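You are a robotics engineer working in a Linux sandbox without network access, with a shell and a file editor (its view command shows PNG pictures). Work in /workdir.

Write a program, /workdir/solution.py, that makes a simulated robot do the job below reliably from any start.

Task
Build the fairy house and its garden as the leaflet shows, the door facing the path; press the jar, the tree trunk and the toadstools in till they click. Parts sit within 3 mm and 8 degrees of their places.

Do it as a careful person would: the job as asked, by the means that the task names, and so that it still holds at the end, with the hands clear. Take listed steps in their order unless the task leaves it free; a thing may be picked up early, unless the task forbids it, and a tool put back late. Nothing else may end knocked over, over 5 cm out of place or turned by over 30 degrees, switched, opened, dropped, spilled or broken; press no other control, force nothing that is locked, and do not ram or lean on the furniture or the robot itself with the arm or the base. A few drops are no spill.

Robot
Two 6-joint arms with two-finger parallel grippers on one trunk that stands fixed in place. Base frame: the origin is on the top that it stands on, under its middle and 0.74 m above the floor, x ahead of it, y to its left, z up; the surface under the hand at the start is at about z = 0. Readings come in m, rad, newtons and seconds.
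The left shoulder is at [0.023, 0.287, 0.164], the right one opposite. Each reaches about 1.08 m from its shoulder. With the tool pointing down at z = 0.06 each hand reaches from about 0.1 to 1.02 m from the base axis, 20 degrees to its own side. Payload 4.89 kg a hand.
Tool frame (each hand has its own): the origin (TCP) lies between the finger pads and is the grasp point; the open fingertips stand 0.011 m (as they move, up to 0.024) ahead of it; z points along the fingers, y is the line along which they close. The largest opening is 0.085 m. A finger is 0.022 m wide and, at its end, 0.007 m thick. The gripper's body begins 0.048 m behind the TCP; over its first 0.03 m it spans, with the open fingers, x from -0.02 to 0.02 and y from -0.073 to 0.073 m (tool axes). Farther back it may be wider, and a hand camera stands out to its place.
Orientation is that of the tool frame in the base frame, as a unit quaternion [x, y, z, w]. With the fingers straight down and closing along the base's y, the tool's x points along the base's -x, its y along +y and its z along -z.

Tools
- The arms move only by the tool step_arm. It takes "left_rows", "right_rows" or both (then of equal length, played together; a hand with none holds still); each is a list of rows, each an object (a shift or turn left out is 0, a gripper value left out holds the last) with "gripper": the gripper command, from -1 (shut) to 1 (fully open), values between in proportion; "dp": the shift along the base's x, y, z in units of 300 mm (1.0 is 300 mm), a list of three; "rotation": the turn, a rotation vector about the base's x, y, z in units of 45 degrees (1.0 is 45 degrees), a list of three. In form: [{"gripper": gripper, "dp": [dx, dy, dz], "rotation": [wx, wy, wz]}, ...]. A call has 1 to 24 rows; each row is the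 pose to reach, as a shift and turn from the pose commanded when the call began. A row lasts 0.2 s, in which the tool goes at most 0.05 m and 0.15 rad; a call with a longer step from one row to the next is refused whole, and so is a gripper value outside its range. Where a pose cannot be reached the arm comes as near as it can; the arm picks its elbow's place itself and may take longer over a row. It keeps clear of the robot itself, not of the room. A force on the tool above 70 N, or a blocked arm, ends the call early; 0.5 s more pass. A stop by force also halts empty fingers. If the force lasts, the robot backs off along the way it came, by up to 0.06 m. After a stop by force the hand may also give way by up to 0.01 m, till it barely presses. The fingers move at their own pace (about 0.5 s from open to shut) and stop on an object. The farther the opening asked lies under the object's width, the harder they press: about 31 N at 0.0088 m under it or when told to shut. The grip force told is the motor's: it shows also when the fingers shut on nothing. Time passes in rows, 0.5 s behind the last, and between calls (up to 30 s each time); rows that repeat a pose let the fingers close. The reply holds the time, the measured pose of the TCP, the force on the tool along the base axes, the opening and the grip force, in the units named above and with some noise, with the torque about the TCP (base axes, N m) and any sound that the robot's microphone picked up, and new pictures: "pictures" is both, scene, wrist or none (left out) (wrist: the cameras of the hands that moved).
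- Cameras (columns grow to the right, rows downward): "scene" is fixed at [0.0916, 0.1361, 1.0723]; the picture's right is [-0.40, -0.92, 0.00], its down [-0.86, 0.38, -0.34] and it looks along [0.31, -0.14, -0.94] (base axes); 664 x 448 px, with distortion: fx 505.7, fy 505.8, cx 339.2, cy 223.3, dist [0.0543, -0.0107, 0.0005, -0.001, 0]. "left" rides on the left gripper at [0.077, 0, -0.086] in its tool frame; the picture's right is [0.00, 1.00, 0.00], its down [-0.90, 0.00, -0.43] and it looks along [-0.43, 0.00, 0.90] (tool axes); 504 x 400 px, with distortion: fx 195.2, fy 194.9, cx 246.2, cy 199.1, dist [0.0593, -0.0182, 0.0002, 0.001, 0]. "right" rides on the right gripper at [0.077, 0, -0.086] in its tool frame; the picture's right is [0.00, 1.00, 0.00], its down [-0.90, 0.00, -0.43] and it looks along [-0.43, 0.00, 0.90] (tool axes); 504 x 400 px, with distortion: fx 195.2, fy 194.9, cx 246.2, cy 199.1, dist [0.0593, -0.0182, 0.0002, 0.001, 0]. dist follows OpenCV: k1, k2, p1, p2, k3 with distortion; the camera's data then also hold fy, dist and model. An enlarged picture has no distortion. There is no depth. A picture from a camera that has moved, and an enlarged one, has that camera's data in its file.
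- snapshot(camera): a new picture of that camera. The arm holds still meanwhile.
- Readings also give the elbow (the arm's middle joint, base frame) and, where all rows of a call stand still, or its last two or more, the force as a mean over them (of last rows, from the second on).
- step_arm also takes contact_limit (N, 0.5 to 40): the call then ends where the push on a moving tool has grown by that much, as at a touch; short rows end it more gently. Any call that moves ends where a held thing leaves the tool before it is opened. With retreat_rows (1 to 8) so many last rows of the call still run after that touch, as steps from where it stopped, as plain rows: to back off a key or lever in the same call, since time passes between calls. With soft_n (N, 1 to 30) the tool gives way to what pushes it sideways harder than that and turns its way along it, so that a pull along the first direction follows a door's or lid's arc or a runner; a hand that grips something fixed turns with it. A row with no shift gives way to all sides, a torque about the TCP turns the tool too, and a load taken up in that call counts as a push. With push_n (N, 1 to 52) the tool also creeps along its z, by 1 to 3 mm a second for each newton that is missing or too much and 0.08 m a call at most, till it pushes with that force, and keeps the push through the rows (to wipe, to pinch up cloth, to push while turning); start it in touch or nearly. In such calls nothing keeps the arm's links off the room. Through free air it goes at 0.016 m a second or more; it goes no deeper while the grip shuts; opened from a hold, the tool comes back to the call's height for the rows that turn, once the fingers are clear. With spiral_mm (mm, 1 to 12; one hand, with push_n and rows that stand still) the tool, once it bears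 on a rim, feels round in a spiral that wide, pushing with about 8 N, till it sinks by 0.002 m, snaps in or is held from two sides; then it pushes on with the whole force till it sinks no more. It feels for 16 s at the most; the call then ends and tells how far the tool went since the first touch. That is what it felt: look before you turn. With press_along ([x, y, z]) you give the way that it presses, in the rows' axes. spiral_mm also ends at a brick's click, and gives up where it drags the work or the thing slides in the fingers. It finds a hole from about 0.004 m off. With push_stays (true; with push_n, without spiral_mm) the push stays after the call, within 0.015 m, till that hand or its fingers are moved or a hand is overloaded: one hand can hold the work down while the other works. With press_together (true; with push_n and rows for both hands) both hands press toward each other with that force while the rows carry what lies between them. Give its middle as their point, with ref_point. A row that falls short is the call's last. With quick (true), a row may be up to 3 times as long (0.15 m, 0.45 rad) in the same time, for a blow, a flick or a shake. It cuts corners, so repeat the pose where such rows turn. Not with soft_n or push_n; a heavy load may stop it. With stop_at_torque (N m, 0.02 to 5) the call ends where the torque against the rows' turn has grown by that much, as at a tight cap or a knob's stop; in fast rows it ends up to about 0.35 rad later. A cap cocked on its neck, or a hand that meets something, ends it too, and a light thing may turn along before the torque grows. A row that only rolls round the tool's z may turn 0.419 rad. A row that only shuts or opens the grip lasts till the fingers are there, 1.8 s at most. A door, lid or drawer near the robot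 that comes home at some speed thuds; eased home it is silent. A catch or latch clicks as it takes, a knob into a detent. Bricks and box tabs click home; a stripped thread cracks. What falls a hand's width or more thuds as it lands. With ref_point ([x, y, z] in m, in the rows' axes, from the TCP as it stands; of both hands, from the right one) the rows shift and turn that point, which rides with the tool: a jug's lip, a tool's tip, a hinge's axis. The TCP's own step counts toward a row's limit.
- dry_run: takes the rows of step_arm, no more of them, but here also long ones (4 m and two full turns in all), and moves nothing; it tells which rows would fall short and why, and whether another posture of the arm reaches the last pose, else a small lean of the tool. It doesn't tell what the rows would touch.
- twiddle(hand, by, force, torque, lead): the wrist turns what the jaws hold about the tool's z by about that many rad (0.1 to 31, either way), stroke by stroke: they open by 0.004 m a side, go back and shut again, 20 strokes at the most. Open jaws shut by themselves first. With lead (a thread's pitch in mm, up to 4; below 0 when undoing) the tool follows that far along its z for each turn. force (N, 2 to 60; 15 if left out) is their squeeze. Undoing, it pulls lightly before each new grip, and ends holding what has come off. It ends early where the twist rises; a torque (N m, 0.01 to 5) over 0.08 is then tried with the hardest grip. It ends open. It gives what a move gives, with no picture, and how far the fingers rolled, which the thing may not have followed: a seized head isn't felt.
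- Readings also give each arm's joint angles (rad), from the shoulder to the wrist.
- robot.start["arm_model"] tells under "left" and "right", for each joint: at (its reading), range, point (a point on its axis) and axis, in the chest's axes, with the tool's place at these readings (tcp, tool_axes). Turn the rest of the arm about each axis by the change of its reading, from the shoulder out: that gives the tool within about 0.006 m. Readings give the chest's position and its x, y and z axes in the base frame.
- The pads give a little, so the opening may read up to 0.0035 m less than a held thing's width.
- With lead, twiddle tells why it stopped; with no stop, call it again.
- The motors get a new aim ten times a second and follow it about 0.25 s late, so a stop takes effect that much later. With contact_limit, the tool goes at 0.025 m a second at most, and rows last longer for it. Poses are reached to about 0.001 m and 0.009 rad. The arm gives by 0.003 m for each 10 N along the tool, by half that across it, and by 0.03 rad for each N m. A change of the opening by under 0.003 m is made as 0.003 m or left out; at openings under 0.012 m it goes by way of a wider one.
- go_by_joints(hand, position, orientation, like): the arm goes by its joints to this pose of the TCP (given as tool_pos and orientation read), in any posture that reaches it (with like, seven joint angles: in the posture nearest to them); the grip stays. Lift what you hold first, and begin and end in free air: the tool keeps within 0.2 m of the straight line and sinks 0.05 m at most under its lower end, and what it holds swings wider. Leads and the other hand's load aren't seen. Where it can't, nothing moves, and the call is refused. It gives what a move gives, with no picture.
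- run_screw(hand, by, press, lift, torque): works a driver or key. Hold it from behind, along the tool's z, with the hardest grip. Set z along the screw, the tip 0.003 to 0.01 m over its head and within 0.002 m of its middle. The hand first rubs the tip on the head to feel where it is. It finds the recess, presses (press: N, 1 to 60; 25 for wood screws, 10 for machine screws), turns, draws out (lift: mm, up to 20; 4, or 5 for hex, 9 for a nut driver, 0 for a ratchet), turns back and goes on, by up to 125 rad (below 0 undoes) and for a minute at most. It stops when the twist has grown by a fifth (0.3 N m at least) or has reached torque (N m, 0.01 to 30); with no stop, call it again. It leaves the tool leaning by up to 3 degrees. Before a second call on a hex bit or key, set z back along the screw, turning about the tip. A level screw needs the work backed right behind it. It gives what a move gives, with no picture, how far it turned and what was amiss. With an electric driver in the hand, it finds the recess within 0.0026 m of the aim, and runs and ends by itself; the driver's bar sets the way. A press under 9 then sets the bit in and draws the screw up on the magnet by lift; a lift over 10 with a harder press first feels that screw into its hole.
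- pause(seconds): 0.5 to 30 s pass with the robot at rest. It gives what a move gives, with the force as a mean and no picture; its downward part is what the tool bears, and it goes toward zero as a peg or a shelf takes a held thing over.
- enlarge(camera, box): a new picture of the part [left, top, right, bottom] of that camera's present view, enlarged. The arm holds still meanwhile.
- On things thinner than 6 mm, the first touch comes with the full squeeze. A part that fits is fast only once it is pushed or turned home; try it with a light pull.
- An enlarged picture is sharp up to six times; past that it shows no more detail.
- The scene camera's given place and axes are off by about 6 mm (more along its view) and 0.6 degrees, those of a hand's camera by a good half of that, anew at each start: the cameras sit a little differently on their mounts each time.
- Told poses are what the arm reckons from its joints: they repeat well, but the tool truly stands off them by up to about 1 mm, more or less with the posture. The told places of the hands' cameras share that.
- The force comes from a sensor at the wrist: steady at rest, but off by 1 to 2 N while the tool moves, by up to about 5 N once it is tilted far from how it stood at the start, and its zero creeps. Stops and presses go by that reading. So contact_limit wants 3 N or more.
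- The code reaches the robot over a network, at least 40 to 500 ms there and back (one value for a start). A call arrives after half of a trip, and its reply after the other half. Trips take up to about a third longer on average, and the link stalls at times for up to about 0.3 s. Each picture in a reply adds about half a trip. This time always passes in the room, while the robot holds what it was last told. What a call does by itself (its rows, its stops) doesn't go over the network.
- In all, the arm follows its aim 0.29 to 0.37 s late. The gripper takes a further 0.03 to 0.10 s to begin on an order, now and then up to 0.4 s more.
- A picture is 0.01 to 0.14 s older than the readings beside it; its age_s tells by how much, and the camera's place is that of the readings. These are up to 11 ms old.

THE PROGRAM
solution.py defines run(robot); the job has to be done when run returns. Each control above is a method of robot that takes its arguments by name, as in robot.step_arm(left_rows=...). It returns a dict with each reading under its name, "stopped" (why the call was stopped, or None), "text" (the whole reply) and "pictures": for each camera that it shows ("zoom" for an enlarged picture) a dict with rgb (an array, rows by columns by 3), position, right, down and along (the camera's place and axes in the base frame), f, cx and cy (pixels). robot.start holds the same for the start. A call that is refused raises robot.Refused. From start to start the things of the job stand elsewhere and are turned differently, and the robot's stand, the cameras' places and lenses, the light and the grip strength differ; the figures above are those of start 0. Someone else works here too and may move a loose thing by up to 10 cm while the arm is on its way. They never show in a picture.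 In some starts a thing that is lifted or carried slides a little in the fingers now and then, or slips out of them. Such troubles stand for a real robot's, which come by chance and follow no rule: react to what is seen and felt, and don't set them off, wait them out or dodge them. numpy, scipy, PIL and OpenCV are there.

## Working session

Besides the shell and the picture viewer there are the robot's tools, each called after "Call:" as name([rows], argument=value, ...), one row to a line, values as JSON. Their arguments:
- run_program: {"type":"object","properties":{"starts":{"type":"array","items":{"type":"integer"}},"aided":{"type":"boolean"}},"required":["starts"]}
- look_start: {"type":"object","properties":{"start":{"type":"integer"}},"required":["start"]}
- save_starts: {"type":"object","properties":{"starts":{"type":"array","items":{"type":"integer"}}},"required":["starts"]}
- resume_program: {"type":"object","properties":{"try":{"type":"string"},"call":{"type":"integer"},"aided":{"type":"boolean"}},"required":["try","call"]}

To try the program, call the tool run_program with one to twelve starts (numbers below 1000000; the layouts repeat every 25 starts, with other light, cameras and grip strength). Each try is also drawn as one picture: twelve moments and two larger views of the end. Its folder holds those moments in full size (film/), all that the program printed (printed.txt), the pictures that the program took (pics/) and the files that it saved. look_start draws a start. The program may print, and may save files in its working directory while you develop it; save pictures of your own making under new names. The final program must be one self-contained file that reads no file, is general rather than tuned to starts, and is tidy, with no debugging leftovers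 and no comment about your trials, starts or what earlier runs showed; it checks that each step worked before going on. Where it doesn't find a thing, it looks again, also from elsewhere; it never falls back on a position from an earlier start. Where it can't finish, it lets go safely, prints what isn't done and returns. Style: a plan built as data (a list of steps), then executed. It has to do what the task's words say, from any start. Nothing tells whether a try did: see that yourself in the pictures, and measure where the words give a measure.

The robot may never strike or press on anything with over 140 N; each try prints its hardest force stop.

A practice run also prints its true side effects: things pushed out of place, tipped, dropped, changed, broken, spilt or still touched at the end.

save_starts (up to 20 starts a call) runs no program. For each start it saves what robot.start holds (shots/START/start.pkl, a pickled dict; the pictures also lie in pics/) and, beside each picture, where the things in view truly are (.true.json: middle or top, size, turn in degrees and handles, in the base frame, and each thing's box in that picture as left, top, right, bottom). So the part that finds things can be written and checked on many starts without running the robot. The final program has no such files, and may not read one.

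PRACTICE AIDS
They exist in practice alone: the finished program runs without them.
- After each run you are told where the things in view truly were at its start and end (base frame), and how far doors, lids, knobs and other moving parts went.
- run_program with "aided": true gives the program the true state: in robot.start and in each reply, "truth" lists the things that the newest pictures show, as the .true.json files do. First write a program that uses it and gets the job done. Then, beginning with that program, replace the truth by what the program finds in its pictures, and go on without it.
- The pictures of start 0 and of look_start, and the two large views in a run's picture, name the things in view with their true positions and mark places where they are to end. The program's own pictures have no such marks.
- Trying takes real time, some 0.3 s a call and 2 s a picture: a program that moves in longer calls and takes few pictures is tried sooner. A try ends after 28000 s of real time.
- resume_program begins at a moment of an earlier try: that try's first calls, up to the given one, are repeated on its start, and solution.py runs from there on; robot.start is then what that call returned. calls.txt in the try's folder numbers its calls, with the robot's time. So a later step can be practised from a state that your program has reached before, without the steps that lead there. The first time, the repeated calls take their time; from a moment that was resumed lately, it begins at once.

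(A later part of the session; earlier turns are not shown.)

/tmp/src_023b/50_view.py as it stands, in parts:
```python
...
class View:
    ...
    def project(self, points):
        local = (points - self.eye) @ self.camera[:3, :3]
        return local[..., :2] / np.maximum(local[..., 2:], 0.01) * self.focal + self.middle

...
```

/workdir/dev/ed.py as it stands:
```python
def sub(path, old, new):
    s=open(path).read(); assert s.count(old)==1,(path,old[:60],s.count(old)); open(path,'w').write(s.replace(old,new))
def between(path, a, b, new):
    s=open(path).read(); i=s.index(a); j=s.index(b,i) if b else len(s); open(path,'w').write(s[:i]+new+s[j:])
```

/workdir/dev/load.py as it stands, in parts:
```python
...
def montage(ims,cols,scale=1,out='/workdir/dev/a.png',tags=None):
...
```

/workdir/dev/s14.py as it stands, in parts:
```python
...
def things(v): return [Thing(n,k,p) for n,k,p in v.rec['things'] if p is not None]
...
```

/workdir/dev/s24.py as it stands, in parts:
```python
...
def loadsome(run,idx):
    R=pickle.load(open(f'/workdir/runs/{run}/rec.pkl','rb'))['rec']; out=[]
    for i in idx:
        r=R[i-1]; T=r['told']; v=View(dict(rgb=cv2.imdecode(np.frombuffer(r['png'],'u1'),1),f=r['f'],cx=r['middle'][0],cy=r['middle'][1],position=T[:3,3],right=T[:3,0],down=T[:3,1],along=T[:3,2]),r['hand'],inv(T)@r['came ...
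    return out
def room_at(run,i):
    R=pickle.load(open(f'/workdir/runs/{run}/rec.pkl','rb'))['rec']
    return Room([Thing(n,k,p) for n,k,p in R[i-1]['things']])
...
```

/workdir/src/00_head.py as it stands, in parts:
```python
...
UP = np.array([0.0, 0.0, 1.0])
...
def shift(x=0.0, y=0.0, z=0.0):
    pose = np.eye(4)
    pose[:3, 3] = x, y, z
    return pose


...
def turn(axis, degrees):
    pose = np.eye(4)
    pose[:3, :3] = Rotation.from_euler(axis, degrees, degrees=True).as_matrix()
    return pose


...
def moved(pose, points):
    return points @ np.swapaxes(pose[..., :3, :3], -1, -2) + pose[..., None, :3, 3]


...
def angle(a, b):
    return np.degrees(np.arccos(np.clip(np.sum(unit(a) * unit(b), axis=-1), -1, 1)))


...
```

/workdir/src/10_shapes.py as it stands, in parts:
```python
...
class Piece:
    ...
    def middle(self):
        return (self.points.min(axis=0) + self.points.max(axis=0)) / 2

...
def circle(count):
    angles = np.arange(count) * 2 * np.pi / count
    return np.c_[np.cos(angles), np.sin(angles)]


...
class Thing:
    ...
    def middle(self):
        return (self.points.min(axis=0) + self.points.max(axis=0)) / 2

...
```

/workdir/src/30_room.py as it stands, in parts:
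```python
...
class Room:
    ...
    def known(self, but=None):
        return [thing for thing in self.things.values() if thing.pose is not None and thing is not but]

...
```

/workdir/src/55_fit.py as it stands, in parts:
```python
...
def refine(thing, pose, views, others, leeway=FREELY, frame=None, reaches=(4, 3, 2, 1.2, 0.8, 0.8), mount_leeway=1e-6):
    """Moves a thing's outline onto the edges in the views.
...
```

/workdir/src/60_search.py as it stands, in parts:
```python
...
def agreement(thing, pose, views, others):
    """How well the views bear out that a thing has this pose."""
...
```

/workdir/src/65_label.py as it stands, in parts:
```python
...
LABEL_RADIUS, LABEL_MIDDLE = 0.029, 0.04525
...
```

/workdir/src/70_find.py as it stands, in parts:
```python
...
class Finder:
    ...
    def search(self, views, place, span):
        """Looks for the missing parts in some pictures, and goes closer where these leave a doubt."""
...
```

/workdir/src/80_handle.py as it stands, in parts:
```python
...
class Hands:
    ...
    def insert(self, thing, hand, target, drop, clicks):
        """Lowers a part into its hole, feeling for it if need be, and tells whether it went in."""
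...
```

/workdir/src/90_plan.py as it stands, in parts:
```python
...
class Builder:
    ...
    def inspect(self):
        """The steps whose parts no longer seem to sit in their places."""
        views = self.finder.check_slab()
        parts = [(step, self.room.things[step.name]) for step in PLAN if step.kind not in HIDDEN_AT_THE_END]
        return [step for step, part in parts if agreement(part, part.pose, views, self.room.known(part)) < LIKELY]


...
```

```bash
cd /workdir; sed -n 70,126p src/55_fit.py; cat src/60_search.py; grep "examine tree crown" runs/028_start102/log.txt runs/027_start65/log.txt runs/016_start8/log.txt | cut -c1-180
```

```text
def find_edges(view, pixels, normals, inks, reach):
    """How far along its normal the picture's edge lies from each outline pixel, and how clear that edge is."""
    steps = np.linspace(-1, 1, 2 * int(min(reach + 3, 24)) + 1) * (reach + 3)
    track = (pixels[:, None] + steps[:, None] * normals[:, None]).astype(np.float32)
    profile = cv2.remap(view.smooth, track, None, cv2.INTER_LINEAR, borderMode=cv2.BORDER_REPLICATE)
    slope = norm(np.gradient(profile @ OPPONENT, axis=1), axis=-1) / (profile.mean(axis=(1, 2))[:, None] + 25)
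    own = view.likeness(profile)[np.arange(len(inks)), :, [COLOUR_INDEX[ink] for ink in inks]]
    wide = np.pad(own, ((0, 0), (3, 3)), mode="edge")
    worth = slope * (0.25 + np.maximum(wide[:, :-6] - wide[:, 6:], -0.2)) * np.exp(-0.5 * (steps / reach * 1.3) ** 2)
    worth[:, 1:-1] *= (slope[:, 1:-1] >= slope[:, :-2]) & (slope[:, 1:-1] >= slope[:, 2:])
    best, rows = worth[:, 1:-1].argmax(axis=1) + 1, np.arange(len(pixels))
    before, peak, after = (slope[rows, best + k] for k in (-1, 0, 1))
    fraction = np.clip(0.5 * (before - after) / np.minimum(before - 2 * peak + after, -1e-9), -0.5, 0.5)
    return steps[best] + fraction * (steps[1] - steps[0]), np.clip(worth[rows, best] / 0.02, 0, 1)


def refine(thing, pose, views, others, leeway=FREELY, frame=None, reaches=(4, 3, 2, 1.2, 0.8, 0.8), mount_leeway=1e-6):
    """Moves a thing's outline onto the edges in the views.

    `leeway` is how far it may be expected to shift along and turn about the axes of `frame`;
    `mount_leeway` is the same for the camera on its mount.  Gives the pose, the mount's change,
    the share of the outline that has a clear edge under it, and whether hardly any outline shows.
    """
    frame = shift(*moved(pose, thing.middle)[0]) if frame is None else frame
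    stiffness = np.r_[leeway, np.broadcast_to(mount_leeway, 6)] ** -2.0
    change, start, cameras, support, weights = np.zeros(12), pose, [view.camera for view in views], 0.0, []
    settings = [surroundings(view, others) for view in views]
    for reach in reaches:
        rows, misses, weights, scales = [], [], [], []
        for view, setting in zip(views, settings):
            points, normals, inks = outline(setting + strokes(view, thing.pieces, pose, True, others), view)
            if len(points) == 0:
                continue
            local = moved(inv(view.camera), points)
            density = view.focal / local[:, 2]
            miss, clear = find_edges(view, view.project(points), normals, inks, max(reach * MM * density.mean(), 2.0))
            pull = np.c_[normals, -np.sum(normals * local[:, :2], axis=1) / local[:, 2]]
            framed = pull @ view.camera[:3, :3].T @ frame[:3, :3]
            rows.append(np.c_[framed, np.cross(moved(inv(frame), points), framed), -pull, -np.cross(local, pull)])
            misses.append(miss / density)
            weights.append(clear)
            scales.append(np.maximum(0.3 * reach * MM, 0.6 / density))
        if not rows:
            break
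        rows, misses, weights, scales = map(np.concatenate, (rows, misses, weights, scales))
        step = np.zeros(12)
        for _ in range(6):
            trusted = rows.T * (weights / (1 + ((misses - rows @ step) / scales) ** 2) / (3 * scales) ** 2)
            step = np.linalg.solve(trusted @ rows + np.diag(stiffness), trusted @ misses - stiffness * change)
        change += step
        support = float(np.sum(weights * (np.abs(misses - rows @ step) < 2 * scales)) / max(len(weights), 40))
        pose = frame @ twist(change[:6]) @ inv(frame) @ start
        for view, camera in zip(views, cameras):
            view.camera = camera @ twist(change[6:])
    return Fit(pose, twist(change[6:]), support, len(weights) < 25)


# ---------------------------------------------------------------- searching pictures for a thing

Match = namedtuple("Match", "score pose merit", defaults=(0.0,))
LEVELS = np.float32([0, 0.018, 0.022, 0.032])       # the tops of the table, the boards, the slab and its ring

# The tilts in which a thing may be found, each with the turns about its own axis that look different.
ROUND = (0,)
ATTITUDES = {
    "slab": {0: range(0, 360, 6)},
    "board": {0: range(0, 180, 6)},
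    "leaflet": {0: range(-120, -59, 5)},
    "candle": dict.fromkeys((0, 25, 90, 135), ROUND),
    "jar": dict.fromkeys((0, 72, 90, 108, 180), ROUND),
    "yellow toadstool": dict.fromkeys((0, 25, 50, 73, 95, 115, 138, 160, 180), ROUND),
    "red toadstool": dict.fromkeys((0, 25, 50, 73, 95, 115, 138, 160, 180), ROUND),
    "trunk": dict.fromkeys((0, 70, 90, 110), ROUND),
    "crown": dict.fromkeys((0, 30, 60, 90), ROUND),
    "bird": {0: range(0, 360, 30), 60: (-90, 90), 88: range(-120, 121, 60), 112: range(-120, 121, 60), 145: (-90, 90)},
    "roof": dict.fromkeys((0, 15, 120), ROUND),
    "pot": dict.fromkeys((0, 30, 60, 88, 120, 180), ROUND),
    "fence": {0: range(0, 180, 12), 65: (0,), 90: (0, 90), 115: (0,), 180: range(0, 180, 15)},
    "arch": {0: range(0, 180, 12), 72: (0,), 90: (0, 90), 108: (0,)},
}


@lru_cache(maxsize=None)
def attitudes(kind):
    found = []
    for tilt, rolls in ATTITUDES[kind].items():
        count = max(1, round((30 if kind in ("fence", "arch", "trunk", "jar") else 18) * np.sin(np.radians(tilt))))
        for k, roll in product(range(count), rolls):
            found.append(turn("z", 360 * k / count) @ turn("x", tilt) @ turn("z", roll))
    return found


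def level_grid(cell, half):
    steps = np.arange(-half, half + 1) * cell
    return np.stack([*np.meshgrid(steps, steps), np.zeros((len(steps),) * 2)], -1)


def edge_field(channels):
    """The way and the strength of the edges in an image's channels, as the two parts of the doubled angle."""
    across, down = (np.array([cv2.Sobel(channel, cv2.CV_32F, *order, scale=1 / 8) for channel in channels])
                    for order in ((1, 0), (0, 1)))
    return np.sum([across ** 2 - down ** 2, 2 * across * down], axis=1), np.sum(across ** 2 + down ** 2, axis=0)


def widened(mask, cells=1):
    return cv2.dilate(mask.astype(np.uint8), None, iterations=cells) > 0


class Chart:
    """A view redrawn on a level grid round a point, as evidence of each colour and of edges."""

    def __init__(self, view, centre, cell, half, others):
        self.view, self.centre, self.cell = view, centre, cell
        pixels = view.project(centre + level_grid(cell, half)).astype(np.float32)
        blur = max(0.6, 0.4 * cell * view.focal / norm(centre - view.eye))
        rgb = cv2.remap(cv2.GaussianBlur(view.rgb.astype(np.float32), (0, 0), blur), pixels, None, cv2.INTER_LINEAR,
                        borderMode=cv2.BORDER_REPLICATE)
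        layers, numbers, _ = paint(surroundings(view, others), view.project, view.size)
        numbers = cv2.remap(numbers, pixels, None, cv2.INTER_NEAREST, borderValue=-1)
        self.known = np.array([stroke.piece.colour for stroke in layers] + ["none"])[numbers]
        self.seen = view.shows(pixels) & (self.known != "hand")
        self.colours = np.moveaxis(view.likeness(rgb), -1, 0).copy()
        for name in {stroke.piece.colour for stroke in layers} & set(COLOURS) - {"wood", "lawn"}:
            self.colours[COLOUR_INDEX[name]] *= ~widened(self.known == name)
        self.colours[:, ~self.seen] = self.colours[:, self.seen].mean(axis=1, keepdims=True) if self.seen.any() else 0
        ways, power = edge_field(np.moveaxis(np.log(rgb + 15) @ OPPONENT, -1, 0))
        unexplained = ~widened(~self.seen) & (cv2.dilate(numbers, None) == cv2.erode(numbers, None))
        self.edges = np.array([cv2.GaussianBlur(way * unexplained / (power + 0.045 ** 2), (0, 0), 0.6) for way in ways])

    @cached_property
    def spectra(self):
        return fft.rfft2(np.r_[self.colours, self.edges], [fft.next_fast_len(len(self.seen), real=True)] * 2)

    def response(self, layers, half):
        """How well the strokes fit (about 1 at best), for each level shift that the chart has room for."""
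        def flatten(points):
            rays = points - self.view.eye
            hits = self.view.eye + rays * (self.centre[2] - self.view.eye[2]) / np.minimum(rays[:, 2:], -0.02)
            return (hits - self.centre)[:, :2] / self.cell + half

        layers, numbers, _ = paint(layers, flatten, (2 * half + 1,) * 2)
        inks = np.array([2 * COLOUR_INDEX[stroke.piece.colour] + (stroke.piece.faces is not None) if stroke.own else -1
                         for stroke in layers] + [-1])[numbers]
        present = np.unique(inks[inks >= 0])
        colours, printed = np.divmod(present, 2)
        shifts, size = len(self.seen) - 2 * half, [self.spectra.shape[1]] * 2
        if printed.all():
            return np.zeros((shifts, shifts))
        masks = (inks == present[:, None, None]).astype(np.float32)
        shares = masks.sum(axis=(1, 2)) ** 0.7
        shares = np.where(printed, 0.2, shares / shares[printed == 0].sum())
        bands = [cv2.dilate(mask, None, iterations=3) - mask for mask in masks]
        ways, power = edge_field(masks)
        kernels = [share * (mask / mask.sum() - band / max(band.sum(), 1))
                   for share, mask, band in zip(shares, masks, bands)]
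        spectra = fft.rfft2(np.r_[kernels, ways / max(power.sum(), 1)], size).conj() * self.spectra[[*colours, -2, -1]]
        return 0.6 * fft.irfft2(spectra.sum(axis=0), size)[:shifts, :shifts]


def grain(thing):
    """The cell size for charting a thing, and how many cells its image may reach from its middle."""
    cell = float(np.clip(thing.radius / 22, 0.0009, 0.006))
    return cell, int(min(1.5 * thing.radius + 0.008, thing.radius + 0.03) / cell) + 3


def agreement(thing, pose, views, others):
    """How well the views bear out that a thing has this pose."""
    centre, (cell, half) = moved(pose, thing.middle)[0], grain(thing)
    scores, weights = [], []
    for view in views:
        chart = Chart(view, centre, cell, half, others)
        layers = surroundings(view, others) + strokes(view, thing.pieces, pose, True, others)
        scores.append(chart.response(layers, half)[0, 0])
        weights.append(chart.seen[half // 2:-half // 2, half // 2:-half // 2].mean())
    return float(np.sum(scores) / max(np.sum(weights), 0.7))


def scan(thing, views, others, place, span, ground, count=3):
    """The best few rough poses of a thing that rests within `span` of a place."""
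    cell, half = grain(thing)
    reach = int(span / cell)
    offsets = level_grid(cell, reach)
    floor = ground.at(place + offsets).round(3)
    levels = {float(level): widened(floor == level, int(0.008 / cell)) if level == 0 else floor == level
              for level in ([floor.max()] if floor.max() > PERCH else LEVELS) if level in floor}
    if not (levels and views):
        return []
    centre = np.r_[place[:2], np.mean(list(levels)) + min(thing.middle[2], 0.03) * (thing.kind != "leaflet")]
    charts = [Chart(view, centre, cell, half + reach, others) for view in views]
    cover = sum(cv2.blur(chart.seen.astype(np.float32), (half, half))[half:-half, half:-half] for chart in charts)
    bodies = [piece for piece in thing.pieces if piece.colour != "peg" or piece.middle[2] > PEG_LENGTH]
    matches = []
    for attitude, (level, allowed) in product(attitudes(thing.kind), levels.items()):
        middle, lowest = moved(attitude, thing.middle)[0], moved(attitude, thing.points)[:, 2].min()
        in_hole = level > 0 and attitude[2, 2] > 0.99 and len(bodies) < len(thing.pieces)
        pose = shift(*(centre - middle)[:2], level - lowest - PEG_LENGTH * in_hole) @ attitude
        scores = sum(chart.response(strokes(chart.view, bodies if in_hole else thing.pieces, pose, True), half)
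                     for chart in charts) / np.maximum(cover, 0.7)
        best = np.unravel_index(np.where(allowed, scores, -1).argmax(), scores.shape)
        matches.append(Match(scores[best], shift(*offsets[best]) @ pose))
    return sorted(matches, key=lambda match: -match.score)[:count]


def pinpoint(thing, views, others, place, span, ground, count=3, guesses=()):
    """The best fitted pose of a thing near a place.  Its merit counts its score, clear edges, and being a guess."""
    leeway = FLATLY if thing.kind in SUPPORTS else FREELY if len(views) > 1 else FREELY * (1, 1, 0.1, 1, 1, 1)
    reaches = np.geomspace(np.clip(140 * thing.radius, 3, 10), 0.8, 7)
    rough = [match.pose for match in scan(thing, views, others, place, span, ground, count)]
    best = Match(0.0, None)
    for number, pose in enumerate([*guesses, *rough]):
        fit = refine(thing, pose, views, others, leeway, reaches=reaches)
        score = agreement(thing, fit.pose, views, others)
        merit = score + 0.6 * fit.support + 0.05 * (number < len(guesses))
        if merit > best.merit:
            best = Match(score, fit.pose, merit)
    return best


def hunches(thing, views, others, place, span, count):
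    """The places where the views show a patch of the thing's colours that nothing known explains."""
    main = max(thing.pieces, key=lambda piece: piece.size)
    cell, half = 0.003, int(span / 0.003)
    centre, width = np.r_[place[:2], 0.025], max(np.sort(np.ptp(main.points, axis=0))[1] / 4 / cell, 1.5)
    weights, votes, voters = np.zeros(len(COLOURS), np.float32), 0, 0
    weights[COLOUR_INDEX["cream"]] = 0.3 * any(piece.colour == "cream" for piece in thing.pieces)
    weights[COLOUR_INDEX[main.colour]] = 1
    for view in views:
        chart = Chart(view, centre, cell, half, others)
        explained = widened(chart.known == "paper", 4) | widened(~np.isin(chart.known, ("none", "wood", "lawn")))
        usable = chart.seen & ~explained
        patch = np.tensordot(weights, np.maximum(chart.colours - 0.35, 0), 1) * usable
        patch = cv2.GaussianBlur(patch, (0, 0), width) - cv2.GaussianBlur(patch, (0, 0), 4 * width)
        edginess = cv2.GaussianBlur(norm(chart.edges, axis=0), (0, 0), 2 * width)
        votes, voters = votes + cv2.dilate(patch * edginess, None, iterations=2), voters + usable
    votes = cv2.GaussianBlur(votes / np.maximum(voters, 1.5), (0, 0), 1.5)
    places = []
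    while len(places) < count and votes.max() > 0.001:
        row, column = np.unravel_index(votes.argmax(), votes.shape)
        places.append(centre + cell * np.array([column - half, row - half, 0]))
        cv2.circle(votes, (int(column), int(row)), int(max(0.025, 0.9 * thing.radius) / cell), 0, -1)
    return places


def best_views(views, place, count=3):
    """The sharpest few views of a place, from different sides."""
    chosen = []
    for view in sorted(views, key=lambda view: norm(view.eye - place) / view.focal):
        if (view.shows(view.project(place), 0.02 * view.focal / norm(view.eye - place))
                and all(angle(view.eye - place, other.eye - place) > 15 for other in chosen)):
            chosen.append(view)
    return chosen[:count]
runs/028_start102/log.txt: 536.5 examine tree crown pic 72 0.83 [265.0, 323.0, 37.5] tilt 0 dir -169 yaw -7 True | err [-0.0, 0.0, 0.5] true tilt 0 yaw 90.0
runs/028_start102/log.txt: 589.4 examine tree crown pic 79 0.02 None True 
runs/028_start102/log.txt: 605.8 examine tree crown pic 84 0.56 [354.9, 100.1, 43.4] tilt 89 dir 0 yaw 90 True | err [-1.1, -0.9, 0.4] true tilt 90 yaw 90.0
runs/028_start102/log.txt: 677.2 examine tree crown pic 96 0.55 [354.7, 107.1, 43.4] tilt 88 dir 179 yaw -90 True | err [-0.3, 0.1, 0.4] true tilt 90 yaw 90.0
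runs/028_start102/log.txt: 741.9 examine tree crown pic 106 0.64 [355.9, 110.7, 43.4] tilt 84 dir -92 yaw -0 True | err [-1.1, -0.3, 0.4] true tilt 90 yaw 92.0
runs/028_start102/log.txt: 809.2 examine tree crown pic 118 0.59 [356.1, 111.3, 43.3] tilt 85 dir -97 yaw -5 True | err [0.1, 0.3, 0.3] true tilt 90 yaw 86.0
runs/028_start102/log.txt: 878.9 examine tree crown pic 129 0.65 [355.4, 112.2, 43.4] tilt 86 dir -7 yaw 83 True | err [-0.6, 0.2, 0.4] true tilt 90 yaw 84.0
runs/028_start102/log.txt: 945.3 examine tree crown pic 140 0.65 [354.9, 111.6, 43.3] tilt 89 dir -81 yaw 9 True | err [-0.1, -0.4, 0.3] true tilt 90 yaw 84.0
runs/028_start102/log.txt:1014.2 examine tree crown pic 151 0.58 [354.6, 110.6, 43.4] tilt 92 dir -88 yaw 2 True | err [-0.4, 0.6, 0.4] true tilt 90 yaw 98.0
runs/028_start102/log.txt:1081.9 examine tree crown pic 162 0.60 [352.5, 109.5, 43.4] tilt 93 dir -94 yaw -4 True | err [-1.5, -0.5, 0.4] true tilt 90 yaw 92.0
runs/028_start102/log.txt:1149.5 examine tree crown pic 173 0.64 [353.6, 109.1, 43.4] tilt 90 dir -103 yaw -13 True | err [-0.4, 0.1, 0.4] true tilt 90 yaw 85.0
runs/028_start102/log.txt:1196.8 examine tree crown pic 182 0.57 [351.6, 107.6, 43.4] tilt 79 dir -104 yaw -12 True | err [-1.4, -0.4, 0.4] true tilt 90 yaw 77.0
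runs/028_start102/log.txt:1250.9 examine tree crown pic 192 0.58 [351.4, 108.3, 43.3] tilt 85 dir -13 yaw 77 True | err [-0.6, 0.3, 0.3] true tilt 90 yaw 75.0
runs/027_start65/log.txt: 579.0 examine tree crown pic 76 0.80 [214.2, 323.2, 39.4] tilt 91 dir 78 yaw 168 True | err [-0.8, 0.2, 2.4] true tilt 0 yaw 90.0
runs/027_start65/log.txt: 608.0 examine tree crown pic 79 0.75 [239.7, 196.0, 39.3] tilt 96 dir 75 yaw 166 True | err [-0.3, 0.0, 2.3] true tilt 0 yaw 90.0
runs/027_start65/log.txt: 733.9 examine tree crown pic 92 0.79 [242.4, 198.7, 37.7] tilt 0 dir 70 yaw -0 True | err [-0.6, -0.3, 0.7] true tilt 0 yaw 76.0
runs/027_start65/log.txt: 764.8 examine tree crown pic 97 0.56 [350.8, 85.6, 81.6] tilt 0 dir -30 yaw 1 True | err [-1.2, 0.6, -0.4] true tilt 2 yaw 76.0
runs/027_start65/log.txt: 797.2 examine tree crown pic 103 0.58 [348.5, 87.2, 81.5] tilt 0 dir -37 yaw 2 True | err [-0.5, 1.2, 0.5] true tilt 0 yaw 76.0
runs/016_start8/log.txt: 776.9 examine tree crown pic 93 0.79 [324.8, 503.4, 38.3] tilt 0 dir 49 yaw 1 True | err [-0.2, 0.4, 1.3] true tilt 0 yaw 82.0
runs/016_start8/log.txt: 855.5 examine tree crown pic 100 0.71 [449.1, 237.1, 81.2] tilt 0 dir 12 yaw -62 True | err [0.1, 1.1, 0.2] true tilt 0 yaw 21.0
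```

```bash
cd /workdir/dev; cat > s52.py <<'E'
from s24 import *
ims=[]
for run,idx in (('028_start102',(71,72)),('028_start102',(83,84)),('028_start102',(105,106)),('028_start102',(139,140)),('027_start65',(75,76)),('027_start65',(78,79))):
    V=loadsome(run,idx)
    for v in V:
        t=[t for t in v.truth if 'crown' in t['name']][0]
        c=v.project(np.array(t['centre'])).ravel(); r=int(v.focal*0.034/norm(v.eye-t['centre']))
        im=cv2.getRectSubPix(v.rgb,(2*r,2*r),tuple(map(float,c)))
        ims.append(cv2.resize(im,(330,330),interpolation=cv2.INTER_CUBIC))
montage(ims,4)
E
python3 s52.py; cat load.py | tail -20; cat ../src/65_label.py
```

```text
def calibrate(V,truth):
    things=truth_things(truth); slab=[t for t in things if t.kind=='slab'][0]; out={}
    for h in('left','right'):
        vs=[v for v in V if v.hand==h and v.tag.startswith('cal')]
        p,m,_=refine(slab,slab.pose,vs,[],FLATLY,reaches=(7,6,4,3,2,1.2,0.8,0.8),mount_leeway=CAL)
        for v in V:
            if v.hand==h: v.camera=v.told@m
        out[h]=p,m
    return things,slab,out
def vec(T): return np.r_[T[:3,3]*1000,np.degrees(cv2.Rodrigues(T[:3,:3])[0][:,0])]
def fitted(starts=None):
    for s,sup,out,m in pickle.load(open('/workdir/dev/fits.pkl','rb')):
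        if starts is not None and s not in starts: continue
        V,truth=load(f'/workdir/runs/011_start{s}')
        for v in V: v.camera=v.told@m[v.hand]
        parts=[]
        for i,sc,k,p,tp,dt in out:
            if p is None: continue
            th=Thing(k,k,p); th.views=[v for v in V if v.tag.startswith('close') and v.tag.split()[-2]==str(i)]; th.true=tp; parts.append(th)
        yield s,V,[Thing(k,k,p) for k,p in sup],parts
# ---------------------------------------------------------------- which way the jar and the bird face

LABEL_RADIUS, LABEL_MIDDLE = 0.029, 0.04525
STONES = np.arange(18, 27, 0.5) * MM            # heights of the stonework, next to the mouth
DOOR = np.arange(22, 46, 1.0) * MM              # heights at which the door has its full width
DOOR_WIDTH = 46                                 # degrees
UPENDED = shift(z=2 * LABEL_MIDDLE) @ turn("x", 180)


def unwrap(pose, view, heights):
    """The tints of a band of the label, a column a degree, and how squarely the view shows each of them."""
    normals = np.c_[circle(360), np.zeros(360)]
    points = LABEL_RADIUS * normals + heights[:, None, None] * UP
    facing = np.sum(unit(moved(inv(pose), view.eye) - points) * normals, axis=-1)
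    pixels = view.project(moved(pose, points)).astype(np.float32)
    band = tints(cv2.remap(view.smooth, pixels, None, cv2.INTER_LINEAR)) - view.cast
    return band, np.maximum(facing - 0.15, 0) * view.shows(pixels)


def stonework(pose, views):
    """How much of the band where the stones should be is darker than the paper beside it."""
    total, weight = 0.0, 1e-6
    for view in views:
        band, facing = unwrap(pose, view, STONES)
        shade = np.percentile(band[..., 2], 75, axis=0) - band[..., 2]
        total += np.sum(facing * np.clip(shade / 0.08 - 1, 0, 1))
        weight += facing.sum()
    return total / weight


def door_turn(pose, views):
    """How far the jar must be turned about its axis to have the blue door on its -y side; None if no door shows."""
    blue, weight = np.zeros(360), np.zeros(360)
    for view in views:
        band, facing = unwrap(pose, view, DOOR)
        blue += np.sum(facing * np.clip((band[..., 1] - band[..., 0]) / 0.35 - 0.2, 0, 1), axis=0)
        weight += facing.sum(axis=0)
    blue = np.where(weight > 0.3, blue / np.maximum(weight, 1e-6) - 0.5, 0)
    offsets = (np.arange(360) - np.arange(360)[:, None] + 180) % 360 - 180
    template = np.where(np.abs(offsets) <= DOOR_WIDTH / 2, 1, -1) * (np.abs(offsets) <= DOOR_WIDTH / 2 + 10)
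    door = int(np.argmax(template @ blue))
    if template[door] @ blue < 0.36 * np.abs(template[door]).sum():
        return None
    share = np.abs(template[door]) * (blue + 0.5)
    return door + offsets[door] @ share / share.sum() + 90


def beak_turn(bird, pose, views):
    """How far the bird must be turned about its axis for its beak, head and tail to cover their colours."""
    turns, cover = np.arange(0, 360, 3), np.zeros(120)
    for view in views:
        chances = view.likeness(view.smooth)
        chances[..., COLOUR_INDEX["yellow"]] += chances[..., COLOUR_INDEX["clay"]]
        for number, degrees in enumerate(turns):
            turned = strokes(view, bird.pieces, pose @ turn("z", degrees), True)
            layers, numbers, _ = paint(turned, view.project, view.size)
            for colour, weight in (("blue", 1), ("yellow", 3)):
                mask = np.isin(numbers, [k for k, stroke in enumerate(layers) if stroke.piece.colour == colour])
                cover[number] += weight * np.sum(chances[mask, COLOUR_INDEX[colour]] - 0.3)
    return turns[cover.argmax()]
```

View /workdir/dev/a.png

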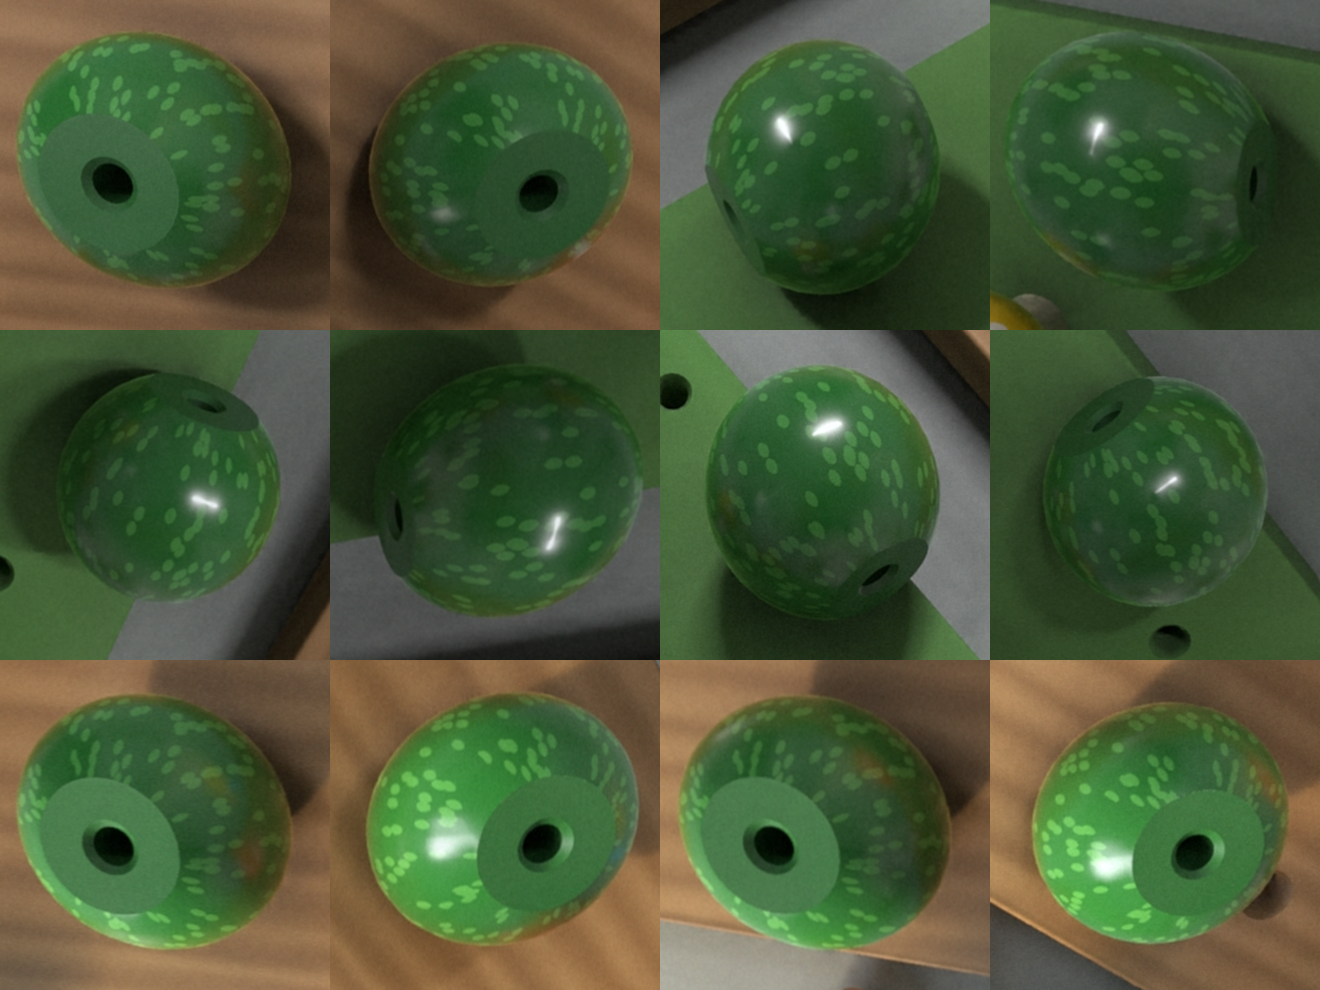

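```bash
cd /workdir; cat src/00_head.py | sed -n 1,87p; sed -n 1,49p src/50_view.py; sed -n 125,171p src/10_shapes.py
```

```text
"""Builds the fairy house and its garden in the leaflet's order.

Every part has a shape model.  The hand cameras fit these models to pictures, a planner
chooses a hand and a grasp that suit both the place where a part lies and its seat, and
each step is looked at afterwards and repeated until the part sits where it should.
Lengths are in metres, except in the tables that say millimetres; poses are 4x4 matrices.
"""
from collections import namedtuple
from contextlib import suppress
from dataclasses import dataclass, replace
from functools import cached_property, lru_cache
from itertools import islice, product

import cv2
import numpy as np
from numpy.linalg import inv, norm
from scipy import fft
from scipy.spatial import ConvexHull
from scipy.spatial.transform import Rotation

MM = 0.001
UP = np.array([0.0, 0.0, 1.0])


class Setback(Exception):
    """An action did not work out; the caller looks again and tries anew."""


# ---------------------------------------------------------------- geometry

def shift(x=0.0, y=0.0, z=0.0):
    pose = np.eye(4)
    pose[:3, 3] = x, y, z
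    return pose


@lru_cache(maxsize=4096)
def turn(axis, degrees):
    pose = np.eye(4)
    pose[:3, :3] = Rotation.from_euler(axis, degrees, degrees=True).as_matrix()
    return pose


def twist(vector):
    """The pose for a shift (first three numbers) and a rotation vector (last three)."""
    pose = shift(*vector[:3])
    pose[:3, :3] = cv2.Rodrigues(np.array(vector[3:], float))[0]
    return pose


def moved(pose, points):
    return points @ np.swapaxes(pose[..., :3, :3], -1, -2) + pose[..., None, :3, 3]


def gap(start, end):
    """The shift and the rotation vector, in base axes, that lead from one pose to another."""
    return end[:3, 3] - start[:3, 3], Rotation.from_matrix(end[:3, :3] @ start[:3, :3].T).as_rotvec()


def between(start, end, shares):
    """The poses that lie some shares of the way from one pose to another."""
    step, origin = np.r_[gap(start, end)], shift(*start[:3, 3])
    return origin @ np.array([twist(step * share) for share in shares]) @ inv(origin) @ start


def unit(vectors):
    return vectors / np.maximum(norm(vectors, axis=-1, keepdims=True), 1e-12)


def angle(a, b):
    return np.degrees(np.arccos(np.clip(np.sum(unit(a) * unit(b), axis=-1), -1, 1)))


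def heading(vector):
    return float(np.degrees(np.arctan2(vector[1], vector[0])))


def direction(azimuth, lean):
    """The unit vector that leans away from the vertical towards an azimuth."""
    return (turn("z", azimuth) @ turn("y", lean))[:3, 2]


def tool_facing(yaw, pitch=0.0):
    """Fingers down, then leant about the closing line, then turned about the vertical."""
    return turn("z", yaw) @ turn("y", 180 + pitch)


# ---------------------------------------------------------------- taking pictures

PICTURE = np.array([504, 400])
LEANS = [direction(azimuth, lean) for lean in (14, 27, 45) for azimuth in range(0, 360, 30)] + [UP]
LOOKS = np.array([tool_facing(yaw, pitch) for yaw in range(-180, 180, 20) for pitch in (-30, -15, 0, 15, 30, 45)])


class View:
    """An undistorted picture from a hand's camera, with the pose of the camera and of the hand."""

    def __init__(self, picture, hand, mount, tool, opening):
        self.rgb = np.asarray(picture["rgb"], np.uint8)
        self.focal, self.middle = picture["f"], np.array([picture["cx"], picture["cy"]])
        self.told = shift(*picture["position"])
        self.told[:3, :3] = np.c_[picture["right"], picture["down"], picture["along"]]
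        self.camera = self.told @ mount
        self.hand, self.tool, self.opening = hand, tool, opening
        self.smooth = cv2.GaussianBlur(self.rgb.astype(np.float32), (0, 0), 0.9)
        self.size = np.array(self.rgb.shape[1::-1])
        self.spread = np.degrees(np.arctan(norm(self.size) / 2 / self.focal))
        self.cast = np.zeros(3, np.float32)
        self.balance(self.smooth[::8, ::8].reshape(-1, 3))

    def balance(self, sample):
        """Finds the picture's colour cast and exposure from the large surfaces in it."""
        self.cast[2] = np.median(tints(sample)[:, 2])
        for _ in range(3):
            chances = self.likeness(sample)[:, GROUNDS, None]
            off = tints(sample)[:, None] - self.cast - MEANS[GROUNDS]
            self.cast += np.sum(chances * off, axis=(0, 1)) / (chances.sum() + 0.1 * len(sample))

    @property
    def eye(self):
        return self.camera[:3, 3]

    def project(self, points):
        local = (points - self.eye) @ self.camera[:3, :3]
        return local[..., :2] / np.maximum(local[..., 2:], 0.01) * self.focal + self.middle

    def shows(self, pixels, border=2):
        return ((pixels > border) & (pixels < self.size - 1 - border)).all(axis=-1)

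    def ray(self, pixels):
        return np.insert((pixels - self.middle) / self.focal, 2, 1.0, axis=-1) @ self.camera[:3, :3].T

    def likeness(self, rgb):
        """For each pixel, the chance that it shows each of the colours."""
        seen, weights = tints(rgb).reshape(-1, 3) - self.cast, SPREADS ** -2
        off = seen ** 2 @ weights.T - 2 * seen @ (MEANS * weights).T + np.sum(MEANS ** 2 * weights, axis=1)
SUPPORTS = ("slab", "board", "leaflet")
PEG_LENGTH = 0.011


@dataclass(eq=False)
class Thing:
    name: str
    kind: str
    pose: np.ndarray = None         # None while it is not known, or the thing is in a hand
    trail: tuple = ()               # the places where to look for it first if it goes missing
    built: bool = False
    clicked: bool = False
    facing_known: bool = True

    @property
    def pieces(self):
        return SHAPES[self.kind]

    @cached_property
    def points(self):
        return np.vstack([piece.points for piece in self.pieces])

    @cached_property
    def middle(self):
        return (self.points.min(axis=0) + self.points.max(axis=0)) / 2

    @cached_property
    def radius(self):
        return norm(self.points - self.middle, axis=1).max()

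    @property
    def centre(self):
        return moved(self.pose, self.middle)[0]

    @property
    def top(self):
        return moved(self.pose, self.points[:, 2].max() * UP)[0]

    def upright(self, pose):
        """The pose with a slight lean taken out."""
        axis = pose[:3, 2] * np.sign(pose[2, 2])
        if angle(axis, UP) > 7:
            return pose
        middle = shift(*moved(pose, self.middle)[0])
        return middle @ twist(np.r_[0, 0, 0, np.cross(axis, UP)]) @ inv(middle) @ pose
```

```bash
cd /workdir; python3 - <<'E'
import sys; sys.path.insert(0,'dev')
from ed import *
sub('src/65_label.py','which way the jar and the bird face','which way the jar, the crown and the bird face')
sub('src/65_label.py','''UPENDED = shift(z=2 * LABEL_MIDDLE) @ turn("x", 180)
''','''UPENDED = shift(z=2 * LABEL_MIDDLE) @ turn("x", 180)
IN_THE_BORE, ROUND_THE_BORE = 0.002, 0.008      # radii on the crown's flat ends
''')
sub('src/65_label.py','''def beak_turn(''','''def along_the_bore(crown, pose, views):
    """The crown's pose, turned about its middle so that its flat ends show a dark spot in the views."""
    turns = np.array([turn("z", yaw) @ turn("x", tilt) for yaw in range(0, 360, 3) for tilt in range(0, 91, 3)])
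    poses, darkness = shift(*moved(pose, crown.middle)[0]) @ turns @ shift(*-crown.middle), 0
    for view, (height, outward) in product(views, ((0, -1), (2 * crown.middle[2], 1))):
        rings = [view.project(moved(poses, np.c_[radius * circle(8), np.full(8, height)])).astype(np.float32)
                 for radius in (IN_THE_BORE, ROUND_THE_BORE)]
        inner, outer = (np.log(cv2.remap(view.smooth, ring, None, cv2.INTER_LINEAR).sum(-1) + 15) for ring in rings)
        facing = outward * np.sum(poses[:, :3, 2] * (view.eye - moved(poses, height * UP)[:, 0]), axis=-1) > 0
        darkness = darkness + facing * np.maximum(outer.min(axis=1) - inner.mean(axis=1), 0)
    return poses[darkness.argmax()] if darkness.max() > 0.3 else pose


def beak_turn(''')
E
./build.sh; cd dev; cat > s53.py <<'E'
from s24 import *
import re,glob,time
for f in sorted(glob.glob('/workdir/runs/02[678]*/log.txt')):
    run=f.split('/')[-2]; R=None
    for l in open(f):
        m=re.search(r'examine tree crown pic (\d+) (\S+) \[(.*?)\] tilt (\d+) dir (\S+) yaw \S+ True \| err .* true tilt (\d+) yaw (\S+)',l)
        if not m: continue
        i=int(m[1]); V=loadsome(run,[i-1,i]); c=np.array(eval(m[3]))/1000
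        room=room_at(run,i); th=room.things['tree crown']; others=room.known(th)
        pose=shift(*c)@turn('z',float(m[5]))@turn('y',float(m[4]))@shift(*-th.middle)
        true=(turn('z',float(m[7]))@turn('x',float(m[6])))[:3,2]
        e=lambda p:min(angle(p[:3,2],true),angle(p[:3,2],-true))
        t=time.time(); p=along_the_bore(th,pose,V); t=time.time()-t
        q=refine(th,p,V,others).pose
        print(run,i,m[2],'true tilt',m[6],'old %.0f new %.0f refined %.0f'%(e(pose),e(p),e(q)),'same' if p is pose else '','%.2f'%agreement(th,q,V,others),'%.2fs'%t,flush=True)
E
OPENBLAS_NUM_THREADS=1 timeout 550 python3 s53.py > s53.out; awk '$8>3||$10>3||$12>3||/same/||$6>5' s53.out; wc -l s53.out
```

```text
2042 solution.py
027_start44 84 0.61 true tilt 1 old 1 new 4 refined 2  0.61 0.58s
027_start54 76 0.63 true tilt 1 old 1 new 4 refined 2  0.62 0.75s
027_start65 76 0.80 true tilt 0 old 89 new 3 refined 0  0.85 0.95s
027_start65 79 0.75 true tilt 0 old 84 new 3 refined 3  0.79 0.63s
028_start102 84 0.56 true tilt 90 old 1 new 0 refined 1  0.56 0.59s
028_start102 96 0.55 true tilt 90 old 2 new 3 refined 2  0.59 0.72s
028_start102 106 0.64 true tilt 90 old 86 new 2 refined 3  0.59 0.73s
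028_start102 118 0.59 true tilt 90 old 87 new 3 refined 1  0.66 0.83s
028_start102 129 0.65 true tilt 90 old 4 new 4 refined 3  0.64 0.63s
028_start102 140 0.65 true tilt 90 old 75 new 0 refined 1  0.62 0.62s
028_start102 151 0.58 true tilt 90 old 84 new 4 refined 2  0.57 0.62s
028_start102 162 0.60 true tilt 90 old 84 new 3 refined 2  0.63 0.61s
028_start102 173 0.64 true tilt 90 old 82 new 5 refined 3  0.63 0.64s
028_start102 182 0.57 true tilt 90 old 89 new 3 refined 3  0.65 0.59s
028_start102 192 0.58 true tilt 90 old 5 new 0 refined 1  0.58 0.61s
80 s53.out
```

```bash
cd /workdir/dev; cat > s53.py <<'E'
from s24 import *
import re,glob,time,inspect,solution
src=inspect.getsource(along_the_bore).replace('return poses[darkness.argmax()] if darkness.max() > 0.3 else pose','return poses,darkness')
exec(src)
out=[]
for f in sorted(glob.glob('/workdir/runs/02[78]*/log.txt')):
    run=f.split('/')[-2]; R=None
    for l in open(f):
        m=re.search(r'examine tree crown pic (\d+) (\S+) \[(.*?)\] tilt (\d+) dir (\S+) yaw \S+ True \| err .* true tilt (\d+) yaw (\S+)',l)
        if not m: continue
        i=int(m[1]); V=loadsome(run,[i-1,i]); c=np.array(eval(m[3]))/1000
        room=room_at(run,i); th=room.things['tree crown']
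        pose=shift(*c)@turn('z',float(m[5]))@turn('y',float(m[4]))@shift(*-th.middle)
        true=(turn('z',float(m[7]))@turn('x',float(m[6])))[:3,2]
        P,d=along_the_bore(th,pose,V); a=angle(P[:,:3,2],true); far=(a>25)&(a<155)
        out.append((int(m[6]),d.max(),d[far].max()))
out=np.array(out); np.set_printoptions(precision=2,suppress=True,linewidth=200)
for nm,s in(('up',out[:,0]<20),('lying',out[:,0]>20)): print(nm,np.sort(out[s,1])[:12],np.sort(out[s,2])[-12:])
E
OPENBLAS_NUM_THREADS=1 timeout 550 python3 s53.py
```

```text
up [2.69 2.74 2.75 2.76 2.76 2.82 2.83 2.84 2.85 2.85 2.91 2.92] [0.24 0.26 0.26 0.26 0.31 0.31 0.31 0.33 0.34 0.35 0.35 0.45]
lying [0.34 0.36 0.39 0.57 0.59 0.61 0.62 0.69 0.84 0.87 0.93] [0.07 0.08 0.09 0.14 0.14 0.16 0.17 0.17 0.18 0.18 0.26]
```

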